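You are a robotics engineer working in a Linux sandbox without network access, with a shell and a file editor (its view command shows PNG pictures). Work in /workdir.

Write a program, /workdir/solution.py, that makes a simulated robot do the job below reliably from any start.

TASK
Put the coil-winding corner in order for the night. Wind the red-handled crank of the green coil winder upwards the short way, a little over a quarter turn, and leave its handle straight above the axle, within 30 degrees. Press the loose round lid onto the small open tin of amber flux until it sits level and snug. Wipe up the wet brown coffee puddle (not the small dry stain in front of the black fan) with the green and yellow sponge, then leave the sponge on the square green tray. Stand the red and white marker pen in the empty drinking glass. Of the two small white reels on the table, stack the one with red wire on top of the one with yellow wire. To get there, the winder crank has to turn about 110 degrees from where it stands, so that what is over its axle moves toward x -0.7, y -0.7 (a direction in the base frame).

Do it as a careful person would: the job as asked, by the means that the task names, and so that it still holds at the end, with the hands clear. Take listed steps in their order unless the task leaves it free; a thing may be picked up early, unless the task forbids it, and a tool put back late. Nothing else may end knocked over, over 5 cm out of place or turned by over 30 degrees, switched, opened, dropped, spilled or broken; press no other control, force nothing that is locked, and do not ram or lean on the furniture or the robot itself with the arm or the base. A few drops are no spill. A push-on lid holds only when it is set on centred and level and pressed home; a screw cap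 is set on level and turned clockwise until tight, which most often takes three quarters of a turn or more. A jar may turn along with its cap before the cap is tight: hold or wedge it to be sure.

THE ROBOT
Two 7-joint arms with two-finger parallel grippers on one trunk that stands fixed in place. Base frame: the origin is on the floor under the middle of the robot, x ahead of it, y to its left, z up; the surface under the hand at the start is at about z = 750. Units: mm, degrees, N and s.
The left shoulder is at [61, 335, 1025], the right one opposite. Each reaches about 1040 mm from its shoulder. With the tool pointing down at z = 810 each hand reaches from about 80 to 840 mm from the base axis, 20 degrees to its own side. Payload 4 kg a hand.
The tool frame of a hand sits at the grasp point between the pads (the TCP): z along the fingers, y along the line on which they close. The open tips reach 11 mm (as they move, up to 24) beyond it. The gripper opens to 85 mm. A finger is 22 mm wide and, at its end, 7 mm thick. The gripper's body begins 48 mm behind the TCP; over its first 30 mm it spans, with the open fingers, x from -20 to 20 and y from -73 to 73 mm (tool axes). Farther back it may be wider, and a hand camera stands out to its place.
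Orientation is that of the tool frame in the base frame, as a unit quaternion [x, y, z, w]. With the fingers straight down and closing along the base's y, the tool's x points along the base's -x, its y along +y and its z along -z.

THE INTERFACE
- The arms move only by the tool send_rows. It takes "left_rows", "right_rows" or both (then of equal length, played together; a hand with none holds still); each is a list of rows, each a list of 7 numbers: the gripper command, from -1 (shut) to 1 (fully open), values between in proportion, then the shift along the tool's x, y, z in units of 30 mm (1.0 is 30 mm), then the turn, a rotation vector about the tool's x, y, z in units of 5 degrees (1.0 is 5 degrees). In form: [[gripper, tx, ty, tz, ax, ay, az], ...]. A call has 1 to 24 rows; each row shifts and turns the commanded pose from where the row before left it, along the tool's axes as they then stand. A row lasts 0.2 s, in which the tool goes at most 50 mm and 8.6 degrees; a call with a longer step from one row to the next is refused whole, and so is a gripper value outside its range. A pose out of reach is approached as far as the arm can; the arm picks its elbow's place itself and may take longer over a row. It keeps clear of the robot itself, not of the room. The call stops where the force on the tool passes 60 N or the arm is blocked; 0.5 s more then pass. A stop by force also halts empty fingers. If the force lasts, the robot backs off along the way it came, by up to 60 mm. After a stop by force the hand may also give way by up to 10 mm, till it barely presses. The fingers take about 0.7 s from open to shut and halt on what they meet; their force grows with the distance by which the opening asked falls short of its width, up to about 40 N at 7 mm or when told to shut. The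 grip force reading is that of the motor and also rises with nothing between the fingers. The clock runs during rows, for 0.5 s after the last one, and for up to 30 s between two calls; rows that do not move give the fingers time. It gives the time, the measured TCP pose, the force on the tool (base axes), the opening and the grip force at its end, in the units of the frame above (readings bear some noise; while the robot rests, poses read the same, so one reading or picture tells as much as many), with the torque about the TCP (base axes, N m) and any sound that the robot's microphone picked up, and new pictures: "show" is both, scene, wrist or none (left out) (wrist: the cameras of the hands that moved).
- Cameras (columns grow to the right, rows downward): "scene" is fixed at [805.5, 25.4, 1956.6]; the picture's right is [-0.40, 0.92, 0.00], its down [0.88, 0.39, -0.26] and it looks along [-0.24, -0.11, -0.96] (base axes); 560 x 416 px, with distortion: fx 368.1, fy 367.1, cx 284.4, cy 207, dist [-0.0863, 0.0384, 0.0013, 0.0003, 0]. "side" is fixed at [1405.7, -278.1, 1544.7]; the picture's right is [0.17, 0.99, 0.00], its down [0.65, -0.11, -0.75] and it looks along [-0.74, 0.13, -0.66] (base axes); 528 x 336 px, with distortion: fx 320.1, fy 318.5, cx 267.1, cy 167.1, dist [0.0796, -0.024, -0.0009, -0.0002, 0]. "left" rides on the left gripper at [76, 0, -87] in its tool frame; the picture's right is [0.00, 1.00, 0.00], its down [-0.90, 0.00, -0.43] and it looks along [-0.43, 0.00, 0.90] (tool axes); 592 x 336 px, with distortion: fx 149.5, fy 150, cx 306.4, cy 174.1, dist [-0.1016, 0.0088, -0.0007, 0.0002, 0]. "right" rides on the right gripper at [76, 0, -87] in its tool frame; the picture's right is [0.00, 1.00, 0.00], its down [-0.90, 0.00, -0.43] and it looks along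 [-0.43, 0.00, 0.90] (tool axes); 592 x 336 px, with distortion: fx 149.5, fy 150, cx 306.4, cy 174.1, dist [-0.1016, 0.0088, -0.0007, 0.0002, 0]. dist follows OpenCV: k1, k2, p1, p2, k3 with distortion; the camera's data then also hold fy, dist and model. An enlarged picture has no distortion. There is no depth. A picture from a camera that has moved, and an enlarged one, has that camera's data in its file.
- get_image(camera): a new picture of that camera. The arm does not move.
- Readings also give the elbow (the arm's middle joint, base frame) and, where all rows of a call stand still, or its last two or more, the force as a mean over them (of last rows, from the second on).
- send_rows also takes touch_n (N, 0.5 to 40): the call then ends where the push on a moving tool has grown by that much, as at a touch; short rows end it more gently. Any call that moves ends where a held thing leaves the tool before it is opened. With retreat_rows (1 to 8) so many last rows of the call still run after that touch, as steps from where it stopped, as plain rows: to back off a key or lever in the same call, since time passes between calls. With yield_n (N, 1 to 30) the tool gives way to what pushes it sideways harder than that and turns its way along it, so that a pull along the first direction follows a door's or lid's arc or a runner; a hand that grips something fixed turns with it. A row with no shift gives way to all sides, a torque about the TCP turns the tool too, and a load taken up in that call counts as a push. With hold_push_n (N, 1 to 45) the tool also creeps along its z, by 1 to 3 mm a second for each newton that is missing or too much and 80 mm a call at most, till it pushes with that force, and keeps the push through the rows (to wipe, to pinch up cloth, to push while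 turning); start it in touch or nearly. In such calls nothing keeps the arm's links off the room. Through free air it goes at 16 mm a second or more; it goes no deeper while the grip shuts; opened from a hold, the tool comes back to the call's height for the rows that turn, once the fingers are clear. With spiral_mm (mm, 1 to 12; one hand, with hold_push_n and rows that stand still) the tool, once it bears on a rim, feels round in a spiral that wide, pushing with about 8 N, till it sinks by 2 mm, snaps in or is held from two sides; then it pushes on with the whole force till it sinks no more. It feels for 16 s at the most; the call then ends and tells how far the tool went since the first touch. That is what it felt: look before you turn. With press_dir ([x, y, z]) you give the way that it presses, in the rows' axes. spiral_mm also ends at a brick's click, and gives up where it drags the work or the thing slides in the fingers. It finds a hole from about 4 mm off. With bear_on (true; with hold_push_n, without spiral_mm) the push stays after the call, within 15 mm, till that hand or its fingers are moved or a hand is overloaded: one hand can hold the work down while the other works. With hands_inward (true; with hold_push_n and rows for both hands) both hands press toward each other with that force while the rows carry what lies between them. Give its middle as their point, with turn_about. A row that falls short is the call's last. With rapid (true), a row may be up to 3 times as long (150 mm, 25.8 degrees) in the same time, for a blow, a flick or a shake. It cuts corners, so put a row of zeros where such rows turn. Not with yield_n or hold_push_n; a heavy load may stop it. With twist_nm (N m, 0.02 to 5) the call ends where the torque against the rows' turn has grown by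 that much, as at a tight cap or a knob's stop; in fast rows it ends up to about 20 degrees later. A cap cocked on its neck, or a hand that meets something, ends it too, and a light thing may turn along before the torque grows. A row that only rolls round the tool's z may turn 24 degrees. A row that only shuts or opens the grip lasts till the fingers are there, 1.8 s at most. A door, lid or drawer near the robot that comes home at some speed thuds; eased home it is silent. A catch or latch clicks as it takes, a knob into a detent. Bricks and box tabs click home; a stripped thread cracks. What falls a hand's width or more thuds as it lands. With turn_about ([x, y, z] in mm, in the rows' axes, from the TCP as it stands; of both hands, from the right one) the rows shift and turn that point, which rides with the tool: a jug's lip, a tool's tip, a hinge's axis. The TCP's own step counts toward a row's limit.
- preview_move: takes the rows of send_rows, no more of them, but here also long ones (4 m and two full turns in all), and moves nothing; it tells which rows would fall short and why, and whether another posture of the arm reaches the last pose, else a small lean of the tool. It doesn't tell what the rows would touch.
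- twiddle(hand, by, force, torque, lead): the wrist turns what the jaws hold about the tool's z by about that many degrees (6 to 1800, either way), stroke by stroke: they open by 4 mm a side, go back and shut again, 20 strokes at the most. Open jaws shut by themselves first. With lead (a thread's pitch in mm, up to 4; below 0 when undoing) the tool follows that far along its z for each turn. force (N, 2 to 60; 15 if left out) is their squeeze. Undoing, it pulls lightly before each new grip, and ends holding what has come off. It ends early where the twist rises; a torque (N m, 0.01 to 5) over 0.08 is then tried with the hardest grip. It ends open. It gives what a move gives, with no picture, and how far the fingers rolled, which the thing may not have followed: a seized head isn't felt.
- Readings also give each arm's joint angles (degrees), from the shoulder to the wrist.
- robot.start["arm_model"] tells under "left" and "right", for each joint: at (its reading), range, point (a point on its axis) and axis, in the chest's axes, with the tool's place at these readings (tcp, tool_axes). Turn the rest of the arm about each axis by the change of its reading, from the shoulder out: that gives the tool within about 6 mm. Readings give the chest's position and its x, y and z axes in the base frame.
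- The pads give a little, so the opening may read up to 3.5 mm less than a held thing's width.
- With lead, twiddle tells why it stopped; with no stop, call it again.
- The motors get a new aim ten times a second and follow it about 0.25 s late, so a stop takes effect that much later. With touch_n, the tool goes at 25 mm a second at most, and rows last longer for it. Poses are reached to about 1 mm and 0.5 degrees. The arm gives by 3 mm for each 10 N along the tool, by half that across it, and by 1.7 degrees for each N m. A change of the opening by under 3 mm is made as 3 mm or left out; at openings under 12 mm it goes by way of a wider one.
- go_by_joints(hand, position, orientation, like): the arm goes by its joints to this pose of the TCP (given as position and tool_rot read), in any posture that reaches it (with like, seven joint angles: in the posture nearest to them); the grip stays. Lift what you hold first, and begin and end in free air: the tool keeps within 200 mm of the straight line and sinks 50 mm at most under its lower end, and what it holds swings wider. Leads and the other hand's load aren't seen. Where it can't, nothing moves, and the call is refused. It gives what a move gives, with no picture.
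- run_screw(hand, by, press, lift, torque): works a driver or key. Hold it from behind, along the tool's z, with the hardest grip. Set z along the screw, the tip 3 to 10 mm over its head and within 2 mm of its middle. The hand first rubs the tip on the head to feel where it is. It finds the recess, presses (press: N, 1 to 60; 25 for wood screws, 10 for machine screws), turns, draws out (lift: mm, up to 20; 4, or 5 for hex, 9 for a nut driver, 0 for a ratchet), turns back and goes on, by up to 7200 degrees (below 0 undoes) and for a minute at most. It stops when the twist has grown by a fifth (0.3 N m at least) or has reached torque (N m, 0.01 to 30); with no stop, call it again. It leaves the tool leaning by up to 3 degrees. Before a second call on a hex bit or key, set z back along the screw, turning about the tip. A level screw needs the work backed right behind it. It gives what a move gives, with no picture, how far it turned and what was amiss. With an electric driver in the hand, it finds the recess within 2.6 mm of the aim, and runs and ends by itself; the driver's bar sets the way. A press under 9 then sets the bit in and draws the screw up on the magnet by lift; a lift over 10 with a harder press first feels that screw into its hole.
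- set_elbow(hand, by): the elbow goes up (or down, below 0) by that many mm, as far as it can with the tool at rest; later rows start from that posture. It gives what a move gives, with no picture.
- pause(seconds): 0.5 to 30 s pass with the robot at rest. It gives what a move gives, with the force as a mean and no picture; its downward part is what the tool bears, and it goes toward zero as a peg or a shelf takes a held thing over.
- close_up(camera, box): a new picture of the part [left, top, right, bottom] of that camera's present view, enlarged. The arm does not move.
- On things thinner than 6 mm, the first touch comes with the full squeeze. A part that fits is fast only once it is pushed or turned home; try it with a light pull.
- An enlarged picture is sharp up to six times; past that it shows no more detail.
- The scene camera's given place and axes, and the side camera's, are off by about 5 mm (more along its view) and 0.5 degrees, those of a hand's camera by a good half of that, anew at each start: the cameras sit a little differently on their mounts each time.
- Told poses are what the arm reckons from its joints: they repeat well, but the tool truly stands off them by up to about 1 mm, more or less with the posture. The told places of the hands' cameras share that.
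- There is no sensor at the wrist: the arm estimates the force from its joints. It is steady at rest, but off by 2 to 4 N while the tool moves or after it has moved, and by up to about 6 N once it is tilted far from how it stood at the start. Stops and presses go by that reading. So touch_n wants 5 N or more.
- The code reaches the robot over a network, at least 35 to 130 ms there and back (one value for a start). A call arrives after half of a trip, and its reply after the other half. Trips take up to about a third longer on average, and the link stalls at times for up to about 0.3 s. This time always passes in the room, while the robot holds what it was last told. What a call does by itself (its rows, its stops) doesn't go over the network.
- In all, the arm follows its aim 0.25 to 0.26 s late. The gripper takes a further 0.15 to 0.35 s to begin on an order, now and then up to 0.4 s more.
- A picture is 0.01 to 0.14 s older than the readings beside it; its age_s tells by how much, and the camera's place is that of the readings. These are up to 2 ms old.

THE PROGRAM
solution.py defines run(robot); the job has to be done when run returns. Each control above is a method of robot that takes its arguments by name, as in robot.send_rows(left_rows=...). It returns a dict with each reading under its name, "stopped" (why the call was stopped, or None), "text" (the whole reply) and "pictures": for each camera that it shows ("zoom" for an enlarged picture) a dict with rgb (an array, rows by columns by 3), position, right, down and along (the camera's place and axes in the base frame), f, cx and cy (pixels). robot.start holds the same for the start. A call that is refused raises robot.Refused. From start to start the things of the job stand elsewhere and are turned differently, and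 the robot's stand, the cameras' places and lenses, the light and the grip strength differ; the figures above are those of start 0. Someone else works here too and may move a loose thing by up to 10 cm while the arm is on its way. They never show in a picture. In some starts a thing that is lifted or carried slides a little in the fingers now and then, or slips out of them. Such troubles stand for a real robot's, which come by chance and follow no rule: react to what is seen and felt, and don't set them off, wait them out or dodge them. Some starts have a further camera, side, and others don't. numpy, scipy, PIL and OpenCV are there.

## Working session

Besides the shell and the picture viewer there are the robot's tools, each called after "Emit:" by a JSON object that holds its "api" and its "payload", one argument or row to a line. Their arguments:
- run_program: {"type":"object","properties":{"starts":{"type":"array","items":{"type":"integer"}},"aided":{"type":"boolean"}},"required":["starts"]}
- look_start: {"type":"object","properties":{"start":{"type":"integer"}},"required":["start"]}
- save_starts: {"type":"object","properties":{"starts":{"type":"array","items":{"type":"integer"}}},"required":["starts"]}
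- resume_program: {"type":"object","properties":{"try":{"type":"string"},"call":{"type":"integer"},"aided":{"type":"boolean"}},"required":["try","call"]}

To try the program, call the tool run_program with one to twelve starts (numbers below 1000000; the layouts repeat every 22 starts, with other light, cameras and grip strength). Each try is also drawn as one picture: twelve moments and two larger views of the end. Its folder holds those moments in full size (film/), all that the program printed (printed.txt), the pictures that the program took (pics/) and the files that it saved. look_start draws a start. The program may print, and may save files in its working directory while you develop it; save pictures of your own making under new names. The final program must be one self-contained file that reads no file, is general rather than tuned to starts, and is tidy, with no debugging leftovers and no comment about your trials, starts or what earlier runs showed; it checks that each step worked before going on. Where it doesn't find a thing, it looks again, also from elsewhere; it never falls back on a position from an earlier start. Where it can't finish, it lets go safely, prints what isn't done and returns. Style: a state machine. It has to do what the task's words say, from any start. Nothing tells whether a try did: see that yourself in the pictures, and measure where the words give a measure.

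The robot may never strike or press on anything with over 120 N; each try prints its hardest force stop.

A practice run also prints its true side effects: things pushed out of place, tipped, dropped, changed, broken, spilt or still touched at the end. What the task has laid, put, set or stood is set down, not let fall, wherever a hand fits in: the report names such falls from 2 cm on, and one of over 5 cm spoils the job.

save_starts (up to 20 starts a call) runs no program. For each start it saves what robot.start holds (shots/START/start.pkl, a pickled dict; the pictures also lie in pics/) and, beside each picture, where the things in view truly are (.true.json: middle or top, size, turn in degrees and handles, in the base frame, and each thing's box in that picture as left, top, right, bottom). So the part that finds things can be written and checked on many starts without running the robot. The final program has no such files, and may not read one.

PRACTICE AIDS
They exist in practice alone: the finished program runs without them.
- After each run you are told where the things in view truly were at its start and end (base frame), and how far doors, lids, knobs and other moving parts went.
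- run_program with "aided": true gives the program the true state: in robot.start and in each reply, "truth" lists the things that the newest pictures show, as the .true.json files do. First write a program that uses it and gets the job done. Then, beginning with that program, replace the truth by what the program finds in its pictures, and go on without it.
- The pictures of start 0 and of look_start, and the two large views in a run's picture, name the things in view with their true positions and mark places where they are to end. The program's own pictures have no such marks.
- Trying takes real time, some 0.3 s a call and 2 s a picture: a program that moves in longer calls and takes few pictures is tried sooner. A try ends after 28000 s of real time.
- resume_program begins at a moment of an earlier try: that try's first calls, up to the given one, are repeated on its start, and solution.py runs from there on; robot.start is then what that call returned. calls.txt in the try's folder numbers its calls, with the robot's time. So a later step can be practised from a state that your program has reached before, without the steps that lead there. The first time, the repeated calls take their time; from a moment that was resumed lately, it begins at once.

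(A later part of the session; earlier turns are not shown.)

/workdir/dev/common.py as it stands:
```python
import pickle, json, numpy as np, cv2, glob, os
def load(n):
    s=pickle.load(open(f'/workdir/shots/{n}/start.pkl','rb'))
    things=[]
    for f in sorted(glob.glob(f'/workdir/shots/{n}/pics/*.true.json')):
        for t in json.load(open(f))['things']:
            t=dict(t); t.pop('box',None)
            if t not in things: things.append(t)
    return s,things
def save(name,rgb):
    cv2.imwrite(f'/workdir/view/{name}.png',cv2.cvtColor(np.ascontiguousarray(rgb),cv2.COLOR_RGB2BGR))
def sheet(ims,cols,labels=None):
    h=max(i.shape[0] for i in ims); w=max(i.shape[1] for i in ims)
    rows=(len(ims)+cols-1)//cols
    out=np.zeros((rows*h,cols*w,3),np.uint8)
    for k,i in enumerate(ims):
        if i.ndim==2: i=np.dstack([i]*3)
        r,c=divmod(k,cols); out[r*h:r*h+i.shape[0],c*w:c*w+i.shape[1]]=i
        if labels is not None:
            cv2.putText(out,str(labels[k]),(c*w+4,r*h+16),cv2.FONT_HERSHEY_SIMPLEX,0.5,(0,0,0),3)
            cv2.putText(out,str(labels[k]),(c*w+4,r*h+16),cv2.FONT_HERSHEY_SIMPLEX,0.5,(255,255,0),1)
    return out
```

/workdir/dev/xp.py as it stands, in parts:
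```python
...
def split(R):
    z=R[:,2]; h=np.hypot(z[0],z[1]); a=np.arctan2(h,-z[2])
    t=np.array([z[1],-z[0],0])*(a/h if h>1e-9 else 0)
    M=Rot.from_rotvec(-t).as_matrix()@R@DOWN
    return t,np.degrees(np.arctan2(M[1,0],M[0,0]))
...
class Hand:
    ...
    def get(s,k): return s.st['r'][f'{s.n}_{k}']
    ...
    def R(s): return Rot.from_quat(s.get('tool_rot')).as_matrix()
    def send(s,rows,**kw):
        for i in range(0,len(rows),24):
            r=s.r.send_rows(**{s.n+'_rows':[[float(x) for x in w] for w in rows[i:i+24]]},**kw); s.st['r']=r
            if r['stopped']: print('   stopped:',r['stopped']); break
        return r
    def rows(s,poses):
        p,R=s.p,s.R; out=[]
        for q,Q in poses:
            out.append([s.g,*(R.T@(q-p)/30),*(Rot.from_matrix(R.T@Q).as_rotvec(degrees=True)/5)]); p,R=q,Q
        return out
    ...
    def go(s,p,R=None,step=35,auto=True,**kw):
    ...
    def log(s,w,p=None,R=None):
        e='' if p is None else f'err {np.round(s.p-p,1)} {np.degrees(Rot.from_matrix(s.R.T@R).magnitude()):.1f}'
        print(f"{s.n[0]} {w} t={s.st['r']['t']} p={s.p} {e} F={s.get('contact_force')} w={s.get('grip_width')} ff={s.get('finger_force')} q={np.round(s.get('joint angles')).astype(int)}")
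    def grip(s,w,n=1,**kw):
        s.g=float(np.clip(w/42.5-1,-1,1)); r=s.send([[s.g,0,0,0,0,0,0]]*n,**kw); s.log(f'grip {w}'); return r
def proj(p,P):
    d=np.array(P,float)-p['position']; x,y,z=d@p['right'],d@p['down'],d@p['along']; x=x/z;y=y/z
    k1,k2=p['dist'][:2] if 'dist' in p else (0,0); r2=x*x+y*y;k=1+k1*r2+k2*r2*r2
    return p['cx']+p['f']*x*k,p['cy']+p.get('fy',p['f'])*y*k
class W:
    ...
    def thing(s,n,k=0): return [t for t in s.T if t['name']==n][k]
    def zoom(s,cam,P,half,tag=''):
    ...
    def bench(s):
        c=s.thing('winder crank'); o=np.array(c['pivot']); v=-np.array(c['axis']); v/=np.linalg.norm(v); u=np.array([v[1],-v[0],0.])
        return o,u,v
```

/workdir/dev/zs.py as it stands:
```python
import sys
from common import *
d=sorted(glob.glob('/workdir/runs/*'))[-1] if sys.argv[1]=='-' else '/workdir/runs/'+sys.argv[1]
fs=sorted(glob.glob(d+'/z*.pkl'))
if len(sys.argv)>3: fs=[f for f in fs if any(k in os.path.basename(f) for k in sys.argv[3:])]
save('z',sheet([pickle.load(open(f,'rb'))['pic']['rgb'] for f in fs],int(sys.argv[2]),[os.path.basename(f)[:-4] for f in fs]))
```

View /workdir/view/z.png

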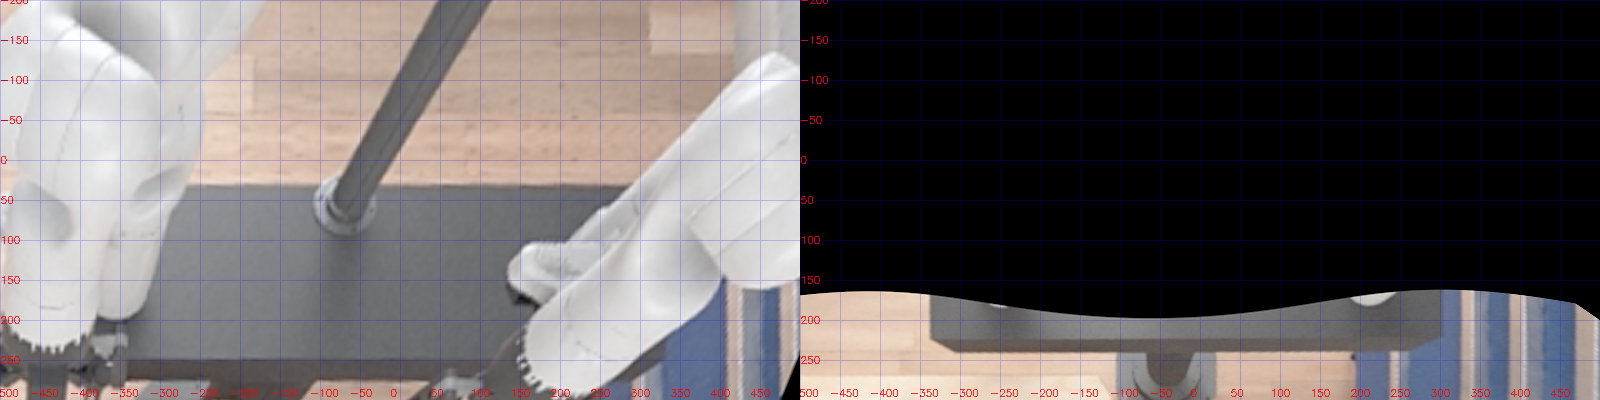

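```bash
mkdir -p /workdir/src; cd /workdir/src; cat > 00_head.py <<'EOF'
"""Puts the coil-winding corner in order: crank up, lid on, puddle wiped, pen in the glass, reels stacked."""
from collections import namedtuple
from dataclasses import dataclass, replace

import cv2
import numpy as np
from scipy import ndimage, optimize
from scipy.spatial.transform import Rotation

# Lengths are in mm, angles in degrees, forces in N; places are in the base frame.
TABLE = 750.0
UP = np.array([0.0, 0.0, 1.0])
EOF
cat > 10_geometry.py <<'EOF'


# ---------------------------------------------------------------- geometry

Pose = namedtuple("Pose", "p R")
POINTING_DOWN = np.diag([-1.0, 1.0, -1.0])


def wrap(angle):
    return (angle + 180.0) % 360.0 - 180.0


def heading(vector):
    return np.degrees(np.arctan2(vector[..., 1], vector[..., 0]))


def level(angle):
    """The level unit vector with this heading."""
    angle = np.radians(angle)
    return np.stack([np.cos(angle), np.sin(angle), np.zeros_like(angle)], -1)


def at_height(place, z):
    return np.array([place[0], place[1], z], float)


def apart(a, b):
    """Distance over the table."""
    return float(np.hypot(a[0] - b[0], a[1] - b[1]))


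def turn(axis, angle):
    """Rotation matrices about the x, y or z axis (0, 1, 2), for any array of angles."""
    angle = np.radians(angle)
    i, j = (axis + 1) % 3, (axis + 2) % 3
    matrix = np.zeros(np.shape(angle) + (3, 3))
    matrix[..., axis, axis] = 1.0
    matrix[..., i, i] = matrix[..., j, j] = np.cos(angle)
    matrix[..., j, i] = np.sin(angle)
    matrix[..., i, j] = -np.sin(angle)
    return matrix


def attitude(yaw, pitch=0.0, roll=0.0):
    """Tool attitude. The camera is on the side away from `yaw`; `pitch` points the fingers toward `yaw`."""
    return turn(2, yaw) @ turn(0, roll) @ turn(1, -np.asarray(pitch, float)) @ POINTING_DOWN


def lean_and_spin(R):
    """Splits an attitude into its lean from straight down (a rotation vector) and its spin."""
    x, y, z = R[:, 2]
    side = np.hypot(x, y)
    lean = np.array([y, -x, 0.0]) * (np.arctan2(side, -z) / max(side, 1e-9))
    upright = Rotation.from_rotvec(-lean).as_matrix() @ R @ POINTING_DOWN
    return lean, heading(upright[:, 0])


def angle_between(a, b):
    return np.degrees(Rotation.from_matrix(a.T @ b).magnitude())


def shifted(pose, by):
    return Pose(pose.p + by, pose.R)


def between(start, goal, step, twist, extra_spin=0.0):
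    """Poses on the straight way to `goal`, at most `step` mm and `twist` degrees apart."""
    (lean, spin), (goal_lean, goal_spin) = lean_and_spin(start.R), lean_and_spin(goal.R)
    spin_by = wrap(goal_spin - spin) + extra_spin
    swing = abs(spin_by) + np.degrees(np.linalg.norm(goal_lean - lean))
    count = int(max(1, np.ceil(np.linalg.norm(goal.p - start.p) / step), np.ceil(swing / twist)))
    return [Pose(start.p + k * (goal.p - start.p),
                 Rotation.from_rotvec(lean + k * (goal_lean - lean)).as_matrix() @ attitude(spin + k * spin_by))
            for k in np.arange(1, count + 1) / count]
EOF
cat > 20_arm.py <<'EOF'


# ---------------------------------------------------------------- the arms

class Linkage:
    """Closed-form kinematics of one arm, near enough to judge reach and to name a posture."""

    SWIVELS = np.arange(-75.0, 76.0, 15.0)

    def __init__(self, model, chest):
        axes = np.array(model["axis"], float)
        points = np.vstack([model["point"], model["tcp"]]).astype(float)
        tool = np.array(model["tool_axes"], float).T
        for j, angle in enumerate(model["at"]):
            back = Rotation.from_rotvec(-np.radians(angle) * axes[j] / np.linalg.norm(axes[j])).as_matrix()
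            axes[j + 1:] = axes[j + 1:] @ back.T
            points[j + 1:] = (points[j + 1:] - points[j]) @ back.T + points[j]
            tool = back @ tool
        self.signs = np.sign(axes.sum(1))
        self.tool = tool
        self.shoulder = np.array(chest) + points[1]
        self.upper, self.fore, self.hand = np.diff(points[[1, 3, 5, 7], 2])
        self.low, self.high = np.array(model["range"], float).T

    def postures(self, p, R):
        """For poses (n): joint angles (n, k, 7) of k ways to hold elbow and wrist, and their strain (n, k)."""
        reach = p - self.hand * R[:, :, 2] - self.shoulder
        span = np.linalg.norm(reach, axis=1)
        line = reach / span[:, None]
        cos_elbow = (span ** 2 - self.upper ** 2 - self.fore ** 2) / (2 * self.upper * self.fore)
        bend = np.arccos(np.clip(cos_elbow, -1, 1))
        rise = np.arctan2(self.fore * np.sin(bend), self.upper + self.fore * np.cos(bend))[:, None, None]
        side = np.cross(UP, line)
        side /= np.linalg.norm(side, axis=1, keepdims=True) + 1e-9
        swivel = np.radians(self.SWIVELS)[None, :, None]
        out = np.cos(swivel) * np.cross(line, side)[:, None] + np.sin(swivel) * side[:, None]
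        upper = np.cos(rise) * line[:, None] + np.sin(rise) * out
        hinge = np.cross(out, line[:, None])
        upper_frame = np.stack([np.cross(hinge, upper), hinge, upper], -1)
        q4 = np.broadcast_to(np.degrees(bend)[:, None], upper.shape[:2])
        wrist_frame = (upper_frame @ turn(1, q4)).swapaxes(-1, -2) @ (R @ self.tool.T)[:, None]
        q = np.stack([*self._zyz(upper_frame), q4, *self._zyz(wrist_frame)], -1)
        flipped = q * [1, 1, 1, 1, 1, -1, 1] + [0, 0, 0, 0, 180, 0, 180]
        q = wrap(np.concatenate([q, flipped], 1) * self.signs)
        room = np.minimum(q - self.low, self.high - q)
        elbow_height = np.tile(self.upper * upper[..., 2], 2)
        strain = (np.clip(1 - room / [35, 25, 35, 22, 35, 20, 35], 0, 1) ** 2).sum(-1) * 3
        strain += np.clip(1 - np.abs(q[..., 5]) / 30, 0, 1) * 2 + (np.tile(self.SWIVELS, 2) / 60) ** 2
        strain += np.clip(1 - elbow_height / 120, 0, 2)
        strain[(room < [8, 6, 8, 5, 8, 4, 8]).any(-1) | (elbow_height < 0)] = np.inf
        return q, strain

    @staticmethod
    def _zyz(M):
        return (heading(M[..., 2]), np.degrees(np.arccos(np.clip(M[..., 2, 2], -1, 1))),
                np.degrees(np.arctan2(M[..., 2, 1], -M[..., 2, 0])))

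    def best_postures(self, stations):
        """The easiest way to pass through a series of poses, each given for n plans, without changing posture.

        Returns the joint angles at the first pose (n, 7) and the strain (n), which is infinite if out of reach.
        """
        ways = [self.postures(*station) for station in stations]
        strain = np.max([way[1] for way in ways], 0)
        for (before, _), (after, _) in zip(ways, ways[1:]):
            strain[np.abs(after - before).max(-1) > 90] = np.inf
        pick = strain.argmin(1)
        each = np.arange(len(pick))
        return ways[0][0][each, pick], strain[each, pick]
EOF
cd ../dev; cat > build.py <<'EOF'
import glob,sys
def parts(upto='99'): return ''.join(open(f).read() for f in sorted(glob.glob('/workdir/src/*.py')) if f.split('/')[-1][:2]<=upto)
def core(upto='99'):
    import types; m=types.ModuleType('core'); sys.modules['core']=m; open('/tmp/core.py','w').write(parts(upto)); exec(compile(parts(upto),'/tmp/core.py','exec'),m.__dict__); return m
if __name__=='__main__':
    s=parts(sys.argv[2] if len(sys.argv)>2 else '99')
    if len(sys.argv)>1: s+='\n\n'+open(sys.argv[1]).read()
    open('/workdir/solution.py','w').write(s)
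EOF
python3 -c "
from common import *
import build; C=build.core()
np.set_printoptions(suppress=True,precision=1,linewidth=150)
s,T=load(0)
for h in ('left','right'):
    L=C.Linkage(s['arm_model'][h],s['chest position']); print(L.signs,L.shoulder,L.upper,L.fore,L.hand)
    p=np.array([s[h+'_position']]);R=C.Rotation.from_quat([s[h+'_tool_rot']]).as_matrix()
    q,st=L.postures(p,R); print(s[h+'_joint angles']); print(np.c_[q[0],st[0]][2:9])
L=C.Linkage(s['arm_model']['left'],s['chest position'])
q,st=L.postures(np.array([[630.2,500,907.4]]),C.attitude(np.array([-90.]),45)); print(np.c_[q[0],st[0]][[0,1,2,11,12,13,20,21]],'want [-49 79 -77 36 -151 -101 99]')
"
```

```text
[-1.  1.  1.  1.  1.  1.  1.] [  59.9  335.2 1025. ] 420.714772810927 314.34210299071196 309.5000444140088
[7.3, 18.8, -29.9, 76.5, 9.2, 87.1, 143.7]
[[  72.4   32.6   79.4   76.8  -32.1   95.4 -178.4    inf]
 [  66.9   25.1   61.8   76.8  -22.    90.6  172.1    inf]
 [  53.1   19.1   36.3   76.8  -11.2   87.6  162.     1.2]
 [  28.5   16.6    0.    76.8    0.    86.5  151.4    0.3]
 [   3.8   19.1  -36.3   76.8   11.2   87.6  140.9    0.1]
 [ -10.    25.1  -61.8   76.8   22.    90.6  130.7    0.2]
 [ -15.4   32.6  -79.4   76.8   32.1   95.4  121.3    0.6]]
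[ 1.  1. -1.  1. -1.  1. -1.] [  59.9 -335.5 1025. ] 420.74930109753416 314.3669109283759 309.5007924515521
[1.0, 14.9, -32.2, 72.8, 7.9, 94.3, 148.5]
[[ -22.5   29.1  -84.3   73.2   29.8  101.8  125.9    0.7]
 [ -18.2   21.8  -67.5   73.2   20.3   97.5  135.2    0.3]
 [  -4.4   15.6  -41.4   73.2   10.3   94.8  145.1    0.1]
 [  24.9   12.8    0.    73.2    0.    93.9  155.2    0.6]
 [  54.2   15.6   41.4   73.2  -10.2   94.8  165.4    1.6]
 [  68.    21.8   67.5   73.2  -20.2   97.5  175.2    inf]
 [  72.3   29.1   84.3   73.2  -29.7  101.8 -175.4    inf]]
[[ -17.7   77.8   77.9   38.6 -103.5  127.5  -45.7    inf]
 [ -19.2   73.8   63.2   38.6  -89.1  121.8  -45.     inf]
 [ -21.7   70.3   48.    38.6  -75.6  116.2  -45.8    inf]
 [ -17.7   77.8   77.9   38.6   76.5 -127.5  134.3    inf]
 [ -19.2   73.8   63.2   38.6   90.9 -121.8  135.     inf]
 [ -21.7   70.3   48.    38.6  104.4 -116.2  134.2    inf]
 [ -48.7   73.8  -63.2   38.6 -164.6  -98.3  102.7    2.5]
 [ -50.1   77.8  -77.9   38.6 -151.6 -100.4   97.4    2.2]] want [-49 79 -77 36 -151 -101 99]
```

```bash
cd /workdir; cat > dev/xp2.py <<'EOF'
"""experiments on top of the core"""
import sys; sys.path.insert(0,'/workdir/dev')
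from xp import *
import build; C=build.core('20')
A=C.attitude; UP=C.UP
def tip(w): return 11+57.15*(np.sqrt(1-(0.648-(85-w)/114.3)**2)-0.7616)
class X(W):
    def __init__(s,robot):
        super().__init__(robot); m=pickle.load(open('/workdir/shots/0/start.pkl','rb'))['arm_model']
        for h in (s.L,s.R): h.k=C.Linkage(m[h.n],[0,0,1025])
    def best(s,h,ps,Rs):
        """ps: list of points; Rs candidates"""
        Rs=np.array(Rs); q,st=h.k.best_postures([(np.tile(p,(len(Rs),1)),Rs) for p in ps])
        c=st+np.abs(q-h.get('joint angles')).max(1)/200; i=c.argmin(); return i,q[i],st[i]
    def jump(s,h,p,R,q=None):
        p=np.array(p,float)
        if q is None: _,q,st=s.best(h,[p],[R])
        t=s.st['r']['t']
        r=s.r.go_by_joints(hand=h.n,position=p.tolist(),orientation=Rot.from_matrix(R).as_quat().tolist(),like=q.tolist()); s.st['r']=r
        h.log(f'jump {r["t"]-t:.1f}s want{np.round(q).astype(int)}',p,R)
        if r['stopped']: print(r['stopped'])
    def rest(s,h,t=0.6):
        s.st['r']=s.r.pause(seconds=t); h.log('rest')
    def say(s): print('   |',' | '.join(l for l in s.st['r']['text'].split('\n') if not l.startswith(('left_','right_','chest','t:','left joints','right joints'))))
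_go=Hand.go
Hand.go=lambda s,p,R=None,step=35,**k:_go(s,p,R,step,auto=False,**k)
EOF
cat > solution.py <<'EOF'
import sys; sys.path.insert(0,'/workdir/dev')
from xp2 import *
def run(robot):
    w=X(robot); L,R=w.L,w.R
    o,u,v=w.bench(); yaw=C.heading(u)
    w.jump(R,[330,-420,1150],A(0))
    # crank
    h=o+u*50+v*72-UP*18
    Rs=[A(yaw-90),A(yaw+90)]; i,q,st=w.best(L,[h+UP*150,h],Rs[:1]); print(i,q,st)
    w.jump(L,h+UP*150,Rs[i],q); L.grip(45); w.zoom('left',h,130,'crank0')
    L.go(h+UP*12); w.zoom('left',h,110,'crank1'); L.grip(12); w.say()
    R0=L.R
    for a0,a1 in ((110,55),(55,0)):
        ps=[(o+v*72+53.1*(u*np.sin(a)+UP*np.cos(a))+UP*12,R0) for a in np.radians(np.linspace(a0,a1,9)[1:])]
        L.send(L.rows(ps)); L.log('arc'); w.say()
    w.zoom('left',L.p,110,'crank2'); L.grip(45); L.go(L.p+UP*70); w.zoom('left',o,130,'crank3'); print([t for t in w.last if 'crank' in t['name']])
    w.jump(L,[330,420,1150],A(0))
    # tip lengths
    lid=np.array(w.thing('flux tin lid')['centre']); tin=np.array(w.thing('flux tin')['centre'])
    f=C.at_height(lid+v*75,800)
    w.jump(R,f+UP*100,A(0)); R.go(f)
    for wd in (0,58,85):
        R.grip(wd); R.go(C.at_height(f,750+tip(wd)+6)); R.go(C.at_height(f,750),step=1,touch_n=5); w.rest(R); print('tip',tip(wd)); R.go(f)
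    # lid
    R.go(C.at_height(lid,860)); w.zoom('right',lid,110,'lid0')
    R.grip(72); R.go(C.at_height(lid,750+tip(58)+1.5)); w.zoom('right',lid,80,'lid1'); R.grip(45); w.say()
    R.go(C.at_height(lid,830)); w.zoom('right',R.p-UP*14,80,'lid2')
    R.go(C.at_height(tin,830)); w.zoom('right',tin,110,'lid3'); R.go(C.at_height(tin,772+tip(58)+5));  w.zoom('right',tin,80,'lid4')
    print([t for t in w.last if 'flux' in t['name']])
    R.go(C.at_height(tin,770),step=1,touch_n=5); w.say(); w.rest(R)
    for n in (8,15,25):
        R.send([[R.g,0,0,0,0,0,0]]*8,hold_push_n=n); R.log(f'push {n}'); w.say()
    R.grip(72); R.go(R.p+UP*40); w.zoom('right',tin,80,'lid5'); print([t for t in w.last if 'flux' in t['name']])
    R.grip(0); R.go(C.at_height(tin,806)); R.go(C.at_height(tin,785),step=1,touch_n=5); w.say(); w.rest(R)
    R.send([[R.g,0,0,0,0,0,0]]*8,hold_push_n=30); R.log(f'push'); w.say()
    R.go(R.p+UP*60); w.zoom('right',tin,80,'lid6'); print([t for t in w.last if 'flux' in t['name']])
EOF
```

```text
(no output)
```

Emit:
{"api": "run_program", "payload": {
  "starts": [6],
  "aided": true
}}

```text
start 6: the program ran to its end; ended at 115 s after 58 calls; force stops 0; side effects: sponge was laid on the spill, not wiped over it; picture: runs/005_start6/film.png
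truly, at the start (base frame, mm): winder crank middle [525.0, 261.0, 839.0], turned to 70.0 degrees (shut 0.0, open 360.0); flux tin middle [590.0, -75.0, 761.0], turned 56.0 degrees; sponge middle [540.0, 10.0, 766.0]; pin tray middle [716.0, -192.0, 760.0], turned -148.0 degrees; marker pen middle [846.0, -365.0, 759.0], turned 55.0 degrees; rinsing glass middle [926.0, -397.0, 796.0], turned -127.0 degrees; wire reel middle [320.0, 26.0, 768.0], turned 42.0 degrees; wire reel middle [361.0, 122.0, 768.0], turned 145.0 degrees; counter reset button middle [505.0, 265.0, 876.0], slid to -0.0 (shut 0.0, open 2.0); flux tin lid middle [537.0, -169.0, 754.0], turned -45.0 degrees; copper wire spool middle [638.0, 296.0, 812.0], turned to 0.0 degrees (shut 0.0, open 360.0)
truly, at the end (base frame, mm): winder crank middle [515.0, 251.0, 862.0], turned to 176.5 degrees (shut 0.0, open 360.0); flux tin middle [595.0, -74.0, 761.0], turned 57.0 degrees; sponge middle [540.0, 10.0, 766.0]; pin tray middle [716.0, -192.0, 760.0], turned -148.0 degrees; marker pen middle [846.0, -365.0, 759.0], turned 55.0 degrees; rinsing glass middle [926.0, -397.0, 796.0], turned -127.0 degrees; wire reel middle [320.0, 26.0, 768.0], turned 42.0 degrees; wire reel middle [361.0, 122.0, 768.0], turned 145.0 degrees; flux tin lid middle [595.0, -74.0, 771.0], turned -45.0 degrees; fume fan switch middle [698.0, 76.0, 780.0], turned to 8.0 degrees (shut 8.0, open -8.0); soldering iron cord middle [768.0, -115.0, 757.0]; soldering station heater switch middle [807.0, -25.0, 829.0], turned to 8.0 degrees (shut 8.0, open -8.0); fan rotor middle [733.0, 111.0, 842.0], turned to 0.0 degrees (shut 0.0, open 360.0); fume fan middle [725.0, 103.0, 829.0], turned -45.0 degrees; heat dial middle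 [846.0, -61.0, 834.0], turned to -60.0 degrees (shut -120.0, open 120.0); soldering station middle [855.0, -29.0, 787.0], turned -45.0 degrees
truly, parts that move: winder crank turns from 0 (shut) to 360 (open) degrees: 70 at the start, 70 to 176.5 on the way, 176.5 at the end; counter reset button slides from 0 (shut) to 2 (open) mm: -0 at the start, -0 to -0 on the way, -0 at the end; copper wire spool turns from 0 (shut) to 360 (open) degrees: 0 at the start, 0 to 29.2 on the way, 29.2 at the end; fan rotor turns from 0 (shut) to 360 (open) degrees: 0 at the start, 0 to 0 on the way, 0 at the end; fume fan switch turns from 8 (shut) to -8 (open) degrees: 8 at the start, 8 to 8 on the way, 8 at the end; soldering station heater switch turns from 8 (shut) to -8 (open) degrees: 8 at the start, 8 to 8 on the way, 8 at the end; heat dial turns from -120 (shut) to 120 (open) degrees: -60 at the start, -60 to -60 on the way, -60 at the end
 w=57.6 ff=41.7 q=[ 13  55 -25  72  24  58 138]
   | stopped in row 5 (right hand): the force on the tool changed by as much as was asked; the commanded pose now lies on the row's line, as far along as the tool got
r rest t=95.9 p=[590.1 -75.2 793.4]  F=[0.9, -1.5, 2.7] w=57.6 ff=41.2 q=[ 13  55 -25  72  24  58 138]
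r push 8 t=98.1 p=[590.5 -75.  793.2]  F=[0.4, -1.8, 7.1] w=57.6 ff=41.9 q=[ 13  55 -25  73  24  57 139]
   | 
r push 15 t=100.3 p=[591.  -74.1 787.5]  F=[-1.5, -1.7, 14.8] w=57.6 ff=41.7 q=[ 14  55 -24  73  24  57 138]
   | heard: snap
r push 25 t=102.4 p=[591.5 -73.9 787.4]  F=[-5.6, -3.9, 26.0] w=57.6 ff=41.2 q=[ 14  55 -24  73  24  57 138]
   | 
r grip 72 t=104.1 p=[591.9 -73.8 786.6]  F=[0.8, -1.3, 2.1] w=72.4 ff=0.1 q=[ 14  55 -24  73  24  56 138]
r go t=105.3 p=[590.  -75.6 812.8] err [ -1.9  -1.8 -13.8] 0.4 F=[2.9, -0.2, 0.9] w=72.4 ff=0.1 q=[ 13  53 -26  72  23  60 139]
[{'name': 'flux tin', 'centre': [593.0, -75.0, 761.0], 'size': [54.0, 54.0, 22.0], 'yaw': 57.0, 'tilt': 0, 'foot_top_z': [750.0, 772.0]}, {'name': 'flux tin lid', 'centre': [593.0, -75.0, 771.0], 'size': [58.0, 58.0, 9.0], 'yaw': -45.0, 'tilt': 0, 'foot_top_z': [766.0, 775.0]}]
r grip 0 t=107.0 p=[589.6 -75.3 812.4]  F=[2.8, -0.4, 1.0] w=0.0 ff=32.0 q=[ 13  53 -26  72  23  60 139]
r go t=107.8 p=[590.6 -74.6 806.3] err [0.6 0.4 0.3] 0.0 F=[1.2, -2.1, 0.4] w=0.0 ff=31.6 q=[ 13  54 -25  72  24  59 139]
   stopped: stopped in row 12 (right hand): the force on the tool changed by as much as was asked; the commanded pose now lies on the row's line, as far along as the tool got
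r go t=110.7 p=[590.2 -74.9 798.9] err [ 0.2  0.1 13.9] 0.1 F=[1.4, -1.5, 1.7] w=0.0 ff=31.8 q=[ 13  54 -25  72  24  58 138]
   | stopped in row 12 (right hand): the force on the tool changed by as much as was asked; the commanded pose now lies on the row's line, as far along as the tool got
r rest t=111.8 p=[590.2 -74.9 798.9]  F=[1.4, -1.5, 1.5] w=0.0 ff=31.8 q=[ 13  54 -25  72  24  58 138]
r push t=114.0 p=[591.6 -74.4 798.1]  F=[-6.6, -5.7, 30.3] w=0.0 ff=32.1 q=[ 13  55 -25  72  24  58 138]
   | 
r go t=115.0 p=[590.8 -74.9 840.2] err [ -0.8  -0.5 -17.9] 0.3 F=[1.8, -0.1, -0.4] w=0.0 ff=32.2 q=[ 13  52 -26  70  23  63 139]
[{'name': 'flux tin', 'centre': [595.0, -74.0, 761.0], 'size': [54.0, 54.0, 22.0], 'yaw': 57.0, 'tilt': 0, 'foot_top_z': [750.0, 772.0]}, {'name': 'flux tin lid', 'centre': [595.0, -74.0, 771.0], 'size': [58.0, 58.0, 9.0], 'yaw': -45.0, 'tilt': 0, 'foot_top_z': [766.0, 775.0]}]
```

```bash
cd /workdir/dev; head -46 ../runs/005_start6/printed.txt | cut -c1-170 | grep -v "the force on the tool changed"; python3 zs.py - 3
```

```text
r jump 15.4s want[  74   18  116   92  -16   96 -139] t=15.4 p=[ 330.1 -420.1 1150.1] err [ 0.1 -0.1  0.1] 0.3 F=[0.9, -1.1, -1.4] w=85.2 ff=0.0 q=[  80   16  123   93  -
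0 [-1.73560639e+00  1.97893934e+01  0.00000000e+00  9.55170987e+01
 -4.58215741e-03  6.46868972e+01 -1.33259854e+02] 0.0
l jump 14.9s want[  -2   20    0   96    0   65 -133] t=30.3 p=[486.6 348.  977.2] err [ 0.2 -0.3  0.2] 0.4 F=[-2.3, -0.2, -0.8] w=85.2 ff=0.1 q=[  -1   20    3   95   -1
l grip 45 t=31.6 p=[486.6 348.  977.2]  F=[-2.4, 0.1, -0.8] w=45.2 ff=0.0 q=[  -1   20    3   95   -1   65 -131]
l go t=33.2 p=[485.7 348.9 838.6] err [-0.7  0.6 -0.4] 0.4 F=[-1.5, 0.1, 0.6] w=45.2 ff=0.1 q=[  -1   31    2  108   -2   41 -131]
l grip 12 t=34.7 p=[485.4 348.7 838.6]  F=[-2.9, -2.0, 1.2] w=17.7 ff=35.0 q=[  -1   31    2  108   -2   41 -131]
   | 
l arc t=36.9 p=[483.3 346.5 887.4]  F=[-2.7, 4.4, -5.1] w=17.7 ff=35.5 q=[   0   26    3  105   -1   49 -132]
   | 
l arc t=39.0 p=[452.7 315.2 915.1]  F=[0.1, 9.8, 2.9] w=17.7 ff=36.2 q=[   4   20    2  108   -1   52 -136]
   | 
l grip 45 t=40.9 p=[452.7 315.3 915.2]  F=[-0.8, 1.1, -0.2] w=45.2 ff=0.0 q=[   4   20    2  108   -1   51 -136]
l go t=41.9 p=[450.8 311.6 981.3] err [-1.9 -3.7 -3.9] 0.9 F=[-3.3, -0.1, -0.3] w=45.2 ff=0.1 q=[   4   15    3  101   -2   64 -136]
[{'name': 'winder crank', 'centre': [515.0, 251.0, 862.0], 'handles': [[455.0, 314.0, 898.0]], 'moves': 'turns', 'axis': [0.71, -0.71, 0.0], 'pivot': [502.0, 262.0, 845.0
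l jump 6.1s want[  74   18  116   92  -16   96 -139] t=48.0 p=[ 330.4  419.7 1150. ] err [ 0.4 -0.3  0. ] 0.3 F=[0.4, -0.1, 0.3] w=45.2 ff=0.1 q=[  80   16  123   93  -13
r jump 14.6s want[ 10  33 -26  93  17  58 138] t=62.6 p=[ 483.9 -116.1  900.4] err [-0.1 -0.1  0.4] 0.4 F=[-1.0, -1.6, 0.7] w=85.2 ff=0.1 q=[ 10  34 -26  92  16  58 139]
r go t=63.8 p=[ 484.5 -115.6  799.1] err [ 0.5  0.4 -0.9] 0.1 F=[-0.2, 1.5, 2.1] w=85.2 ff=0.0 q=[ 12  43 -22  98  22  44 134]
r grip 0 t=65.5 p=[ 484.2 -115.3  799.8]  F=[-0.5, 1.1, 1.6] w=0.0 ff=33.1 q=[ 12  43 -23  99  22  43 134]
r go t=66.3 p=[ 483.7 -116.4  780. ] err [-0.3 -0.4 -0.4] 0.2 F=[-1.1, -1.1, 1.0] w=0.0 ff=33.1 q=[ 13  44 -22 100  23  41 133]
r go t=68.9 p=[ 484.9 -116.8  773.6] err [ 0.9 -0.8 23.6] 0.2 F=[-0.9, -2.4, 1.7] w=0.0 ff=33.2 q=[ 13  45 -21 100  24  40 133]
r rest t=70.0 p=[ 484.9 -116.8  773.6]  F=[-0.9, -2.3, 1.2] w=0.0 ff=33.3 q=[ 13  45 -21 100  24  40 133]
tip 24.36249015886586
r go t=70.8 p=[ 483.1 -115.7  800. ] err [-0.9  0.3  0. ] 0.1 F=[-1.9, -0.1, -0.5] w=0.0 ff=32.6 q=[ 12  42 -23  99  22  43 134]
r grip 58 t=72.4 p=[ 483.1 -115.7  800. ]  F=[-1.9, -0.6, -0.6] w=57.6 ff=0.0 q=[ 12  42 -23  99  22  43 134]
r go t=73.2 p=[ 483.9 -115.2  775.5] err [-0.1  0.8 -0.1] 0.1 F=[0.0, -2.2, 0.9] w=57.6 ff=0.1 q=[ 13  45 -22 100  24  40 133]
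r go t=75.7 p=[ 484.1 -115.6  769. ] err [ 0.1  0.4 19. ] 0.2 F=[0.5, -1.9, 2.8] w=57.6 ff=0.0 q=[ 13  46 -22 100  24  39 132]
r rest t=76.8 p=[ 484.1 -115.7  769. ]  F=[0.5, -2.0, 2.4] w=57.6 ff=0.0 q=[ 13  46 -22 100  24  39 132]
tip 19.554412128822328
r go t=77.6 p=[ 484.1 -116.1  800.7] err [ 0.1 -0.1  0.7] 0.1 F=[1.1, -1.5, -0.6] w=57.6 ff=0.1 q=[ 12  42 -24  99  23  43 134]
r grip 85 t=79.0 p=[ 484.3 -115.8  799.6]  F=[1.6, -1.6, -0.2] w=85.2 ff=0.1 q=[ 12  43 -24  99  23  43 133]
r go t=79.8 p=[ 484.2 -116.1  767.9] err [ 0.2 -0.1  0.9] 0.1 F=[-0.3, -1.2, 0.4] w=85.2 ff=0.0 q=[ 12  46 -22 100  25  39 132]
r go t=82.4 p=[ 483.6 -116.2  760.3] err [-0.4 -0.2 10.3] 0.1 F=[0.0, -0.7, 1.4] w=85.2 ff=0.7 q=[ 13  47 -22 100  25  38 131]
r rest t=83.6 p=[ 483.6 -116.2  760.4]  F=[-0.2, -0.7, 1.0] w=85.2 ff=0.4 q=[ 13  47 -22 100  25  38 131]
tip 11.002305149042577
r go t=84.6 p=[ 484.1 -115.5  800. ] err [0.1 0.5 0. ] 0.2 F=[0.5, 0.1, -1.3] w=85.2 ff=0.0 q=[ 11  43 -24  99  24  43 133]
r go t=85.7 p=[ 537.5 -169.3  860.4] err [ 0.5 -0.3  0.4] 0.3 F=[-0.6, -1.2, 0.4] w=85.2 ff=0.0 q=[  2  40 -28  89  21  55 144]
r grip 72 t=87.0 p=[ 537.4 -169.1  860.2]  F=[-0.9, -1.2, 0.5] w=72.4 ff=0.1 q=[  2  40 -28  89  21  55 144]
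r go t=88.2 p=[ 537.1 -168.5  771.5] err [0.1 0.5 0.4] 0.0 F=[0.8, -1.5, -0.5] w=72.4 ff=0.0 q=[  5  48 -23  93  25  44 141]
r grip 45 t=89.6 p=[ 536.6 -168.5  771.5]  F=[0.9, -1.5, -0.8] w=57.6 ff=42.2 q=[  5  48 -23  94  25  44 141]
   | 
r go t=90.6 p=[ 537.  -169.   830.3] err [0.  0.  0.3] 0.0 F=[0.9, -1.9, 0.4] w=57.6 ff=42.3 q=[  3  43 -26  91  22  51 143]
r go t=92.2 p=[590.3 -74.8 829.4] err [ 0.3  0.2 -0.6] 0.0 F=[-0.1, -2.1, 1.3] w=57.6 ff=41.8 q=[ 13  52 -25  71  22  62 140]
```

View /workdir/view/z.png

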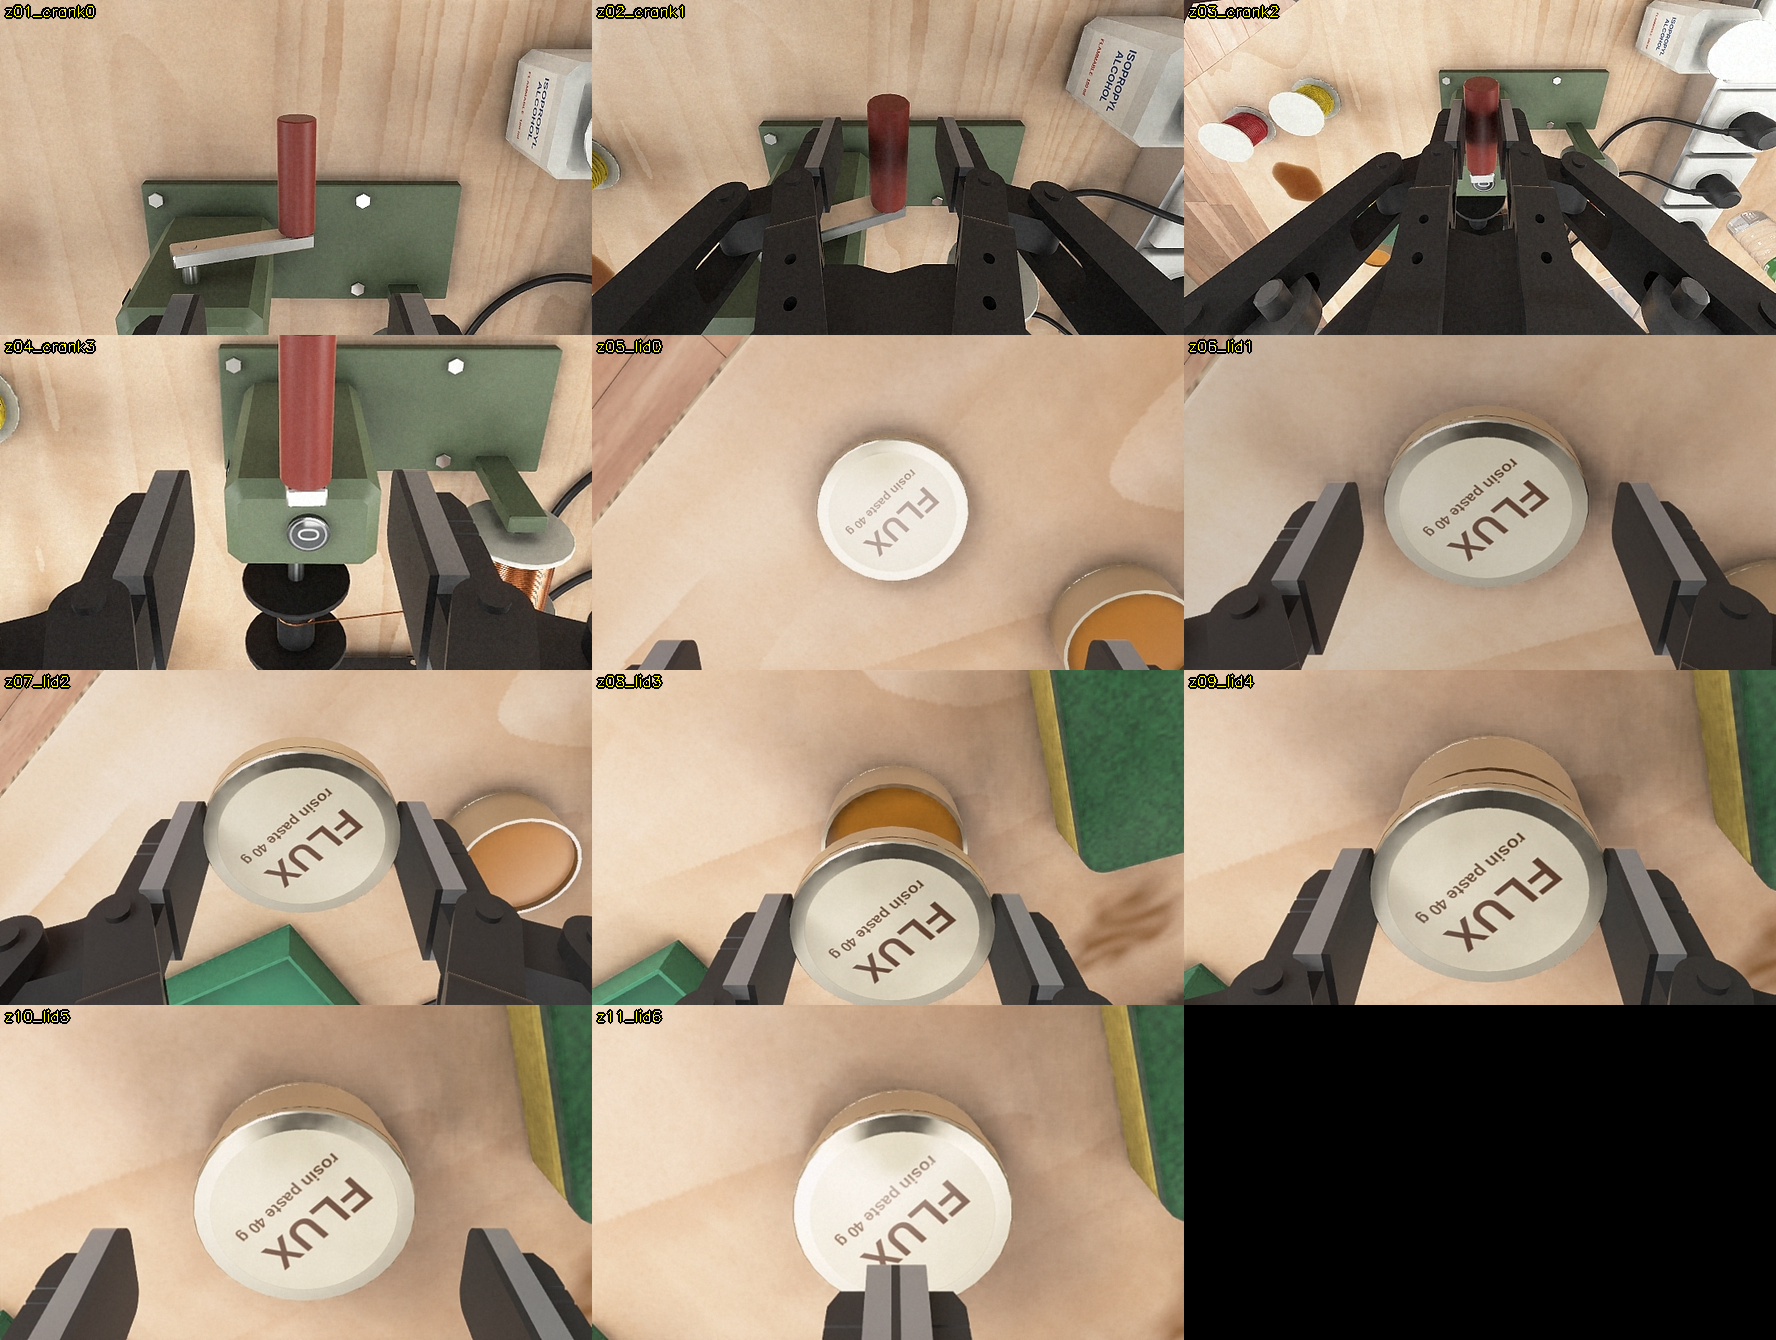

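```bash
cd /workdir
cat > solution.py <<'EOF'
import sys; sys.path.insert(0,'/workdir/dev')
from xp2 import *
from rect import rect
def run(robot):
    w=X(robot); L,R=w.L,w.R
    o,u,v=w.bench(); yaw=C.heading(u)
    L.go([430,330,1150])
    pud=C.at_height(o-u*270-v*150,750)
    z=w.zoom('scene',pud,110,'pud0')
    X0,Y0=np.meshgrid(np.arange(-80,80.),np.arange(-80,80.)); P=pud+np.dstack([X0,Y0,0*X0]); a,b=proj(z,P)
    im=cv2.remap(z['rgb'],a.astype('f'),b.astype('f'),1).astype(float); m=(im[...,2]<0.4*im[...,0])&(im[...,0]<170)&(im[...,0]>60)
    n,lab,st,ce=cv2.connectedComponentsWithStats(m.astype('u1')); k=1+st[1:,4].argmax(); pud=P[lab==k].mean(0); print('puddle',pud,st[k],(pud-o)@u,(pud-o)@v)
    sp=w.thing('sponge'); c=np.array(sp['centre']); e=np.array(sp['corners'][0])-sp['corners'][1]; print(sp); sy=C.heading(e)
    Rs=[A(sy),A(sy+180)]; i,q,st=w.best(R,[c+UP*130,c,pud+UP*30],Rs); w.jump(R,c+UP*130,Rs[i],q); w.zoom('right',c,110,'sp0')
    R.go(C.at_height(c,750+12+tip(50)))
    for wd in (60,56,52,46): R.grip(wd)
    w.zoom('right',c,110,'sp1'); print([t for t in w.last if 'sponge' in t['name']])
    z0=R.p[2]; R.go(R.p+UP*80); R.go(C.at_height(pud,z0+80)); w.zoom('right',pud,130,'sp2')
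    x=-R.R[:,0]; y=R.R[:,1]
    R.go(C.at_height(pud-y*30,z0+8)); R.go(R.p-UP*20,step=1,touch_n=5); w.rest(R)
    for k in range(3):
        R.go(R.p-UP*2); w.rest(R)
    R.go(R.p+UP*4); w.rest(R)
    zz=R.p[2]
    R.go(C.at_height(pud+y*30,zz),step=10); w.say(); R.go(R.p+UP*90); w.zoom('right',pud,130,'w1'); w.zoom('scene',pud,110,'w1s')
    R.go(C.at_height(pud-y*30,zz+15)); R.go(R.p-UP*15,step=4)
    for k in range(2):
        R.go(C.at_height(pud+y*30,zz),step=10); R.go(C.at_height(pud-y*30,zz),step=10)
    R.go(R.p+UP*90); w.zoom('right',pud,130,'w2'); w.zoom('scene',pud,110,'w2s')
    tr=w.thing('pin tray'); t=np.array(tr['centre']); Rs=[A(tr['yaw']+90*k) for k in range(4)]; i,q,st=w.best(R,[t+UP*100,t+UP*20],Rs)
    R.go(t+UP*100,Rs[i]); w.zoom('right',t,130,'tray0'); R.go(C.at_height(t,z0+25)); R.go(C.at_height(t,z0),step=1,touch_n=5); R.grip(66); R.go(R.p+UP*80); w.zoom('right',t,130,'tray1'); print([t for t in w.last if 'sponge' in t['name']])
    w.zoom('scene',pud,110,'w3s')
EOF
```

```text
(no output)
```

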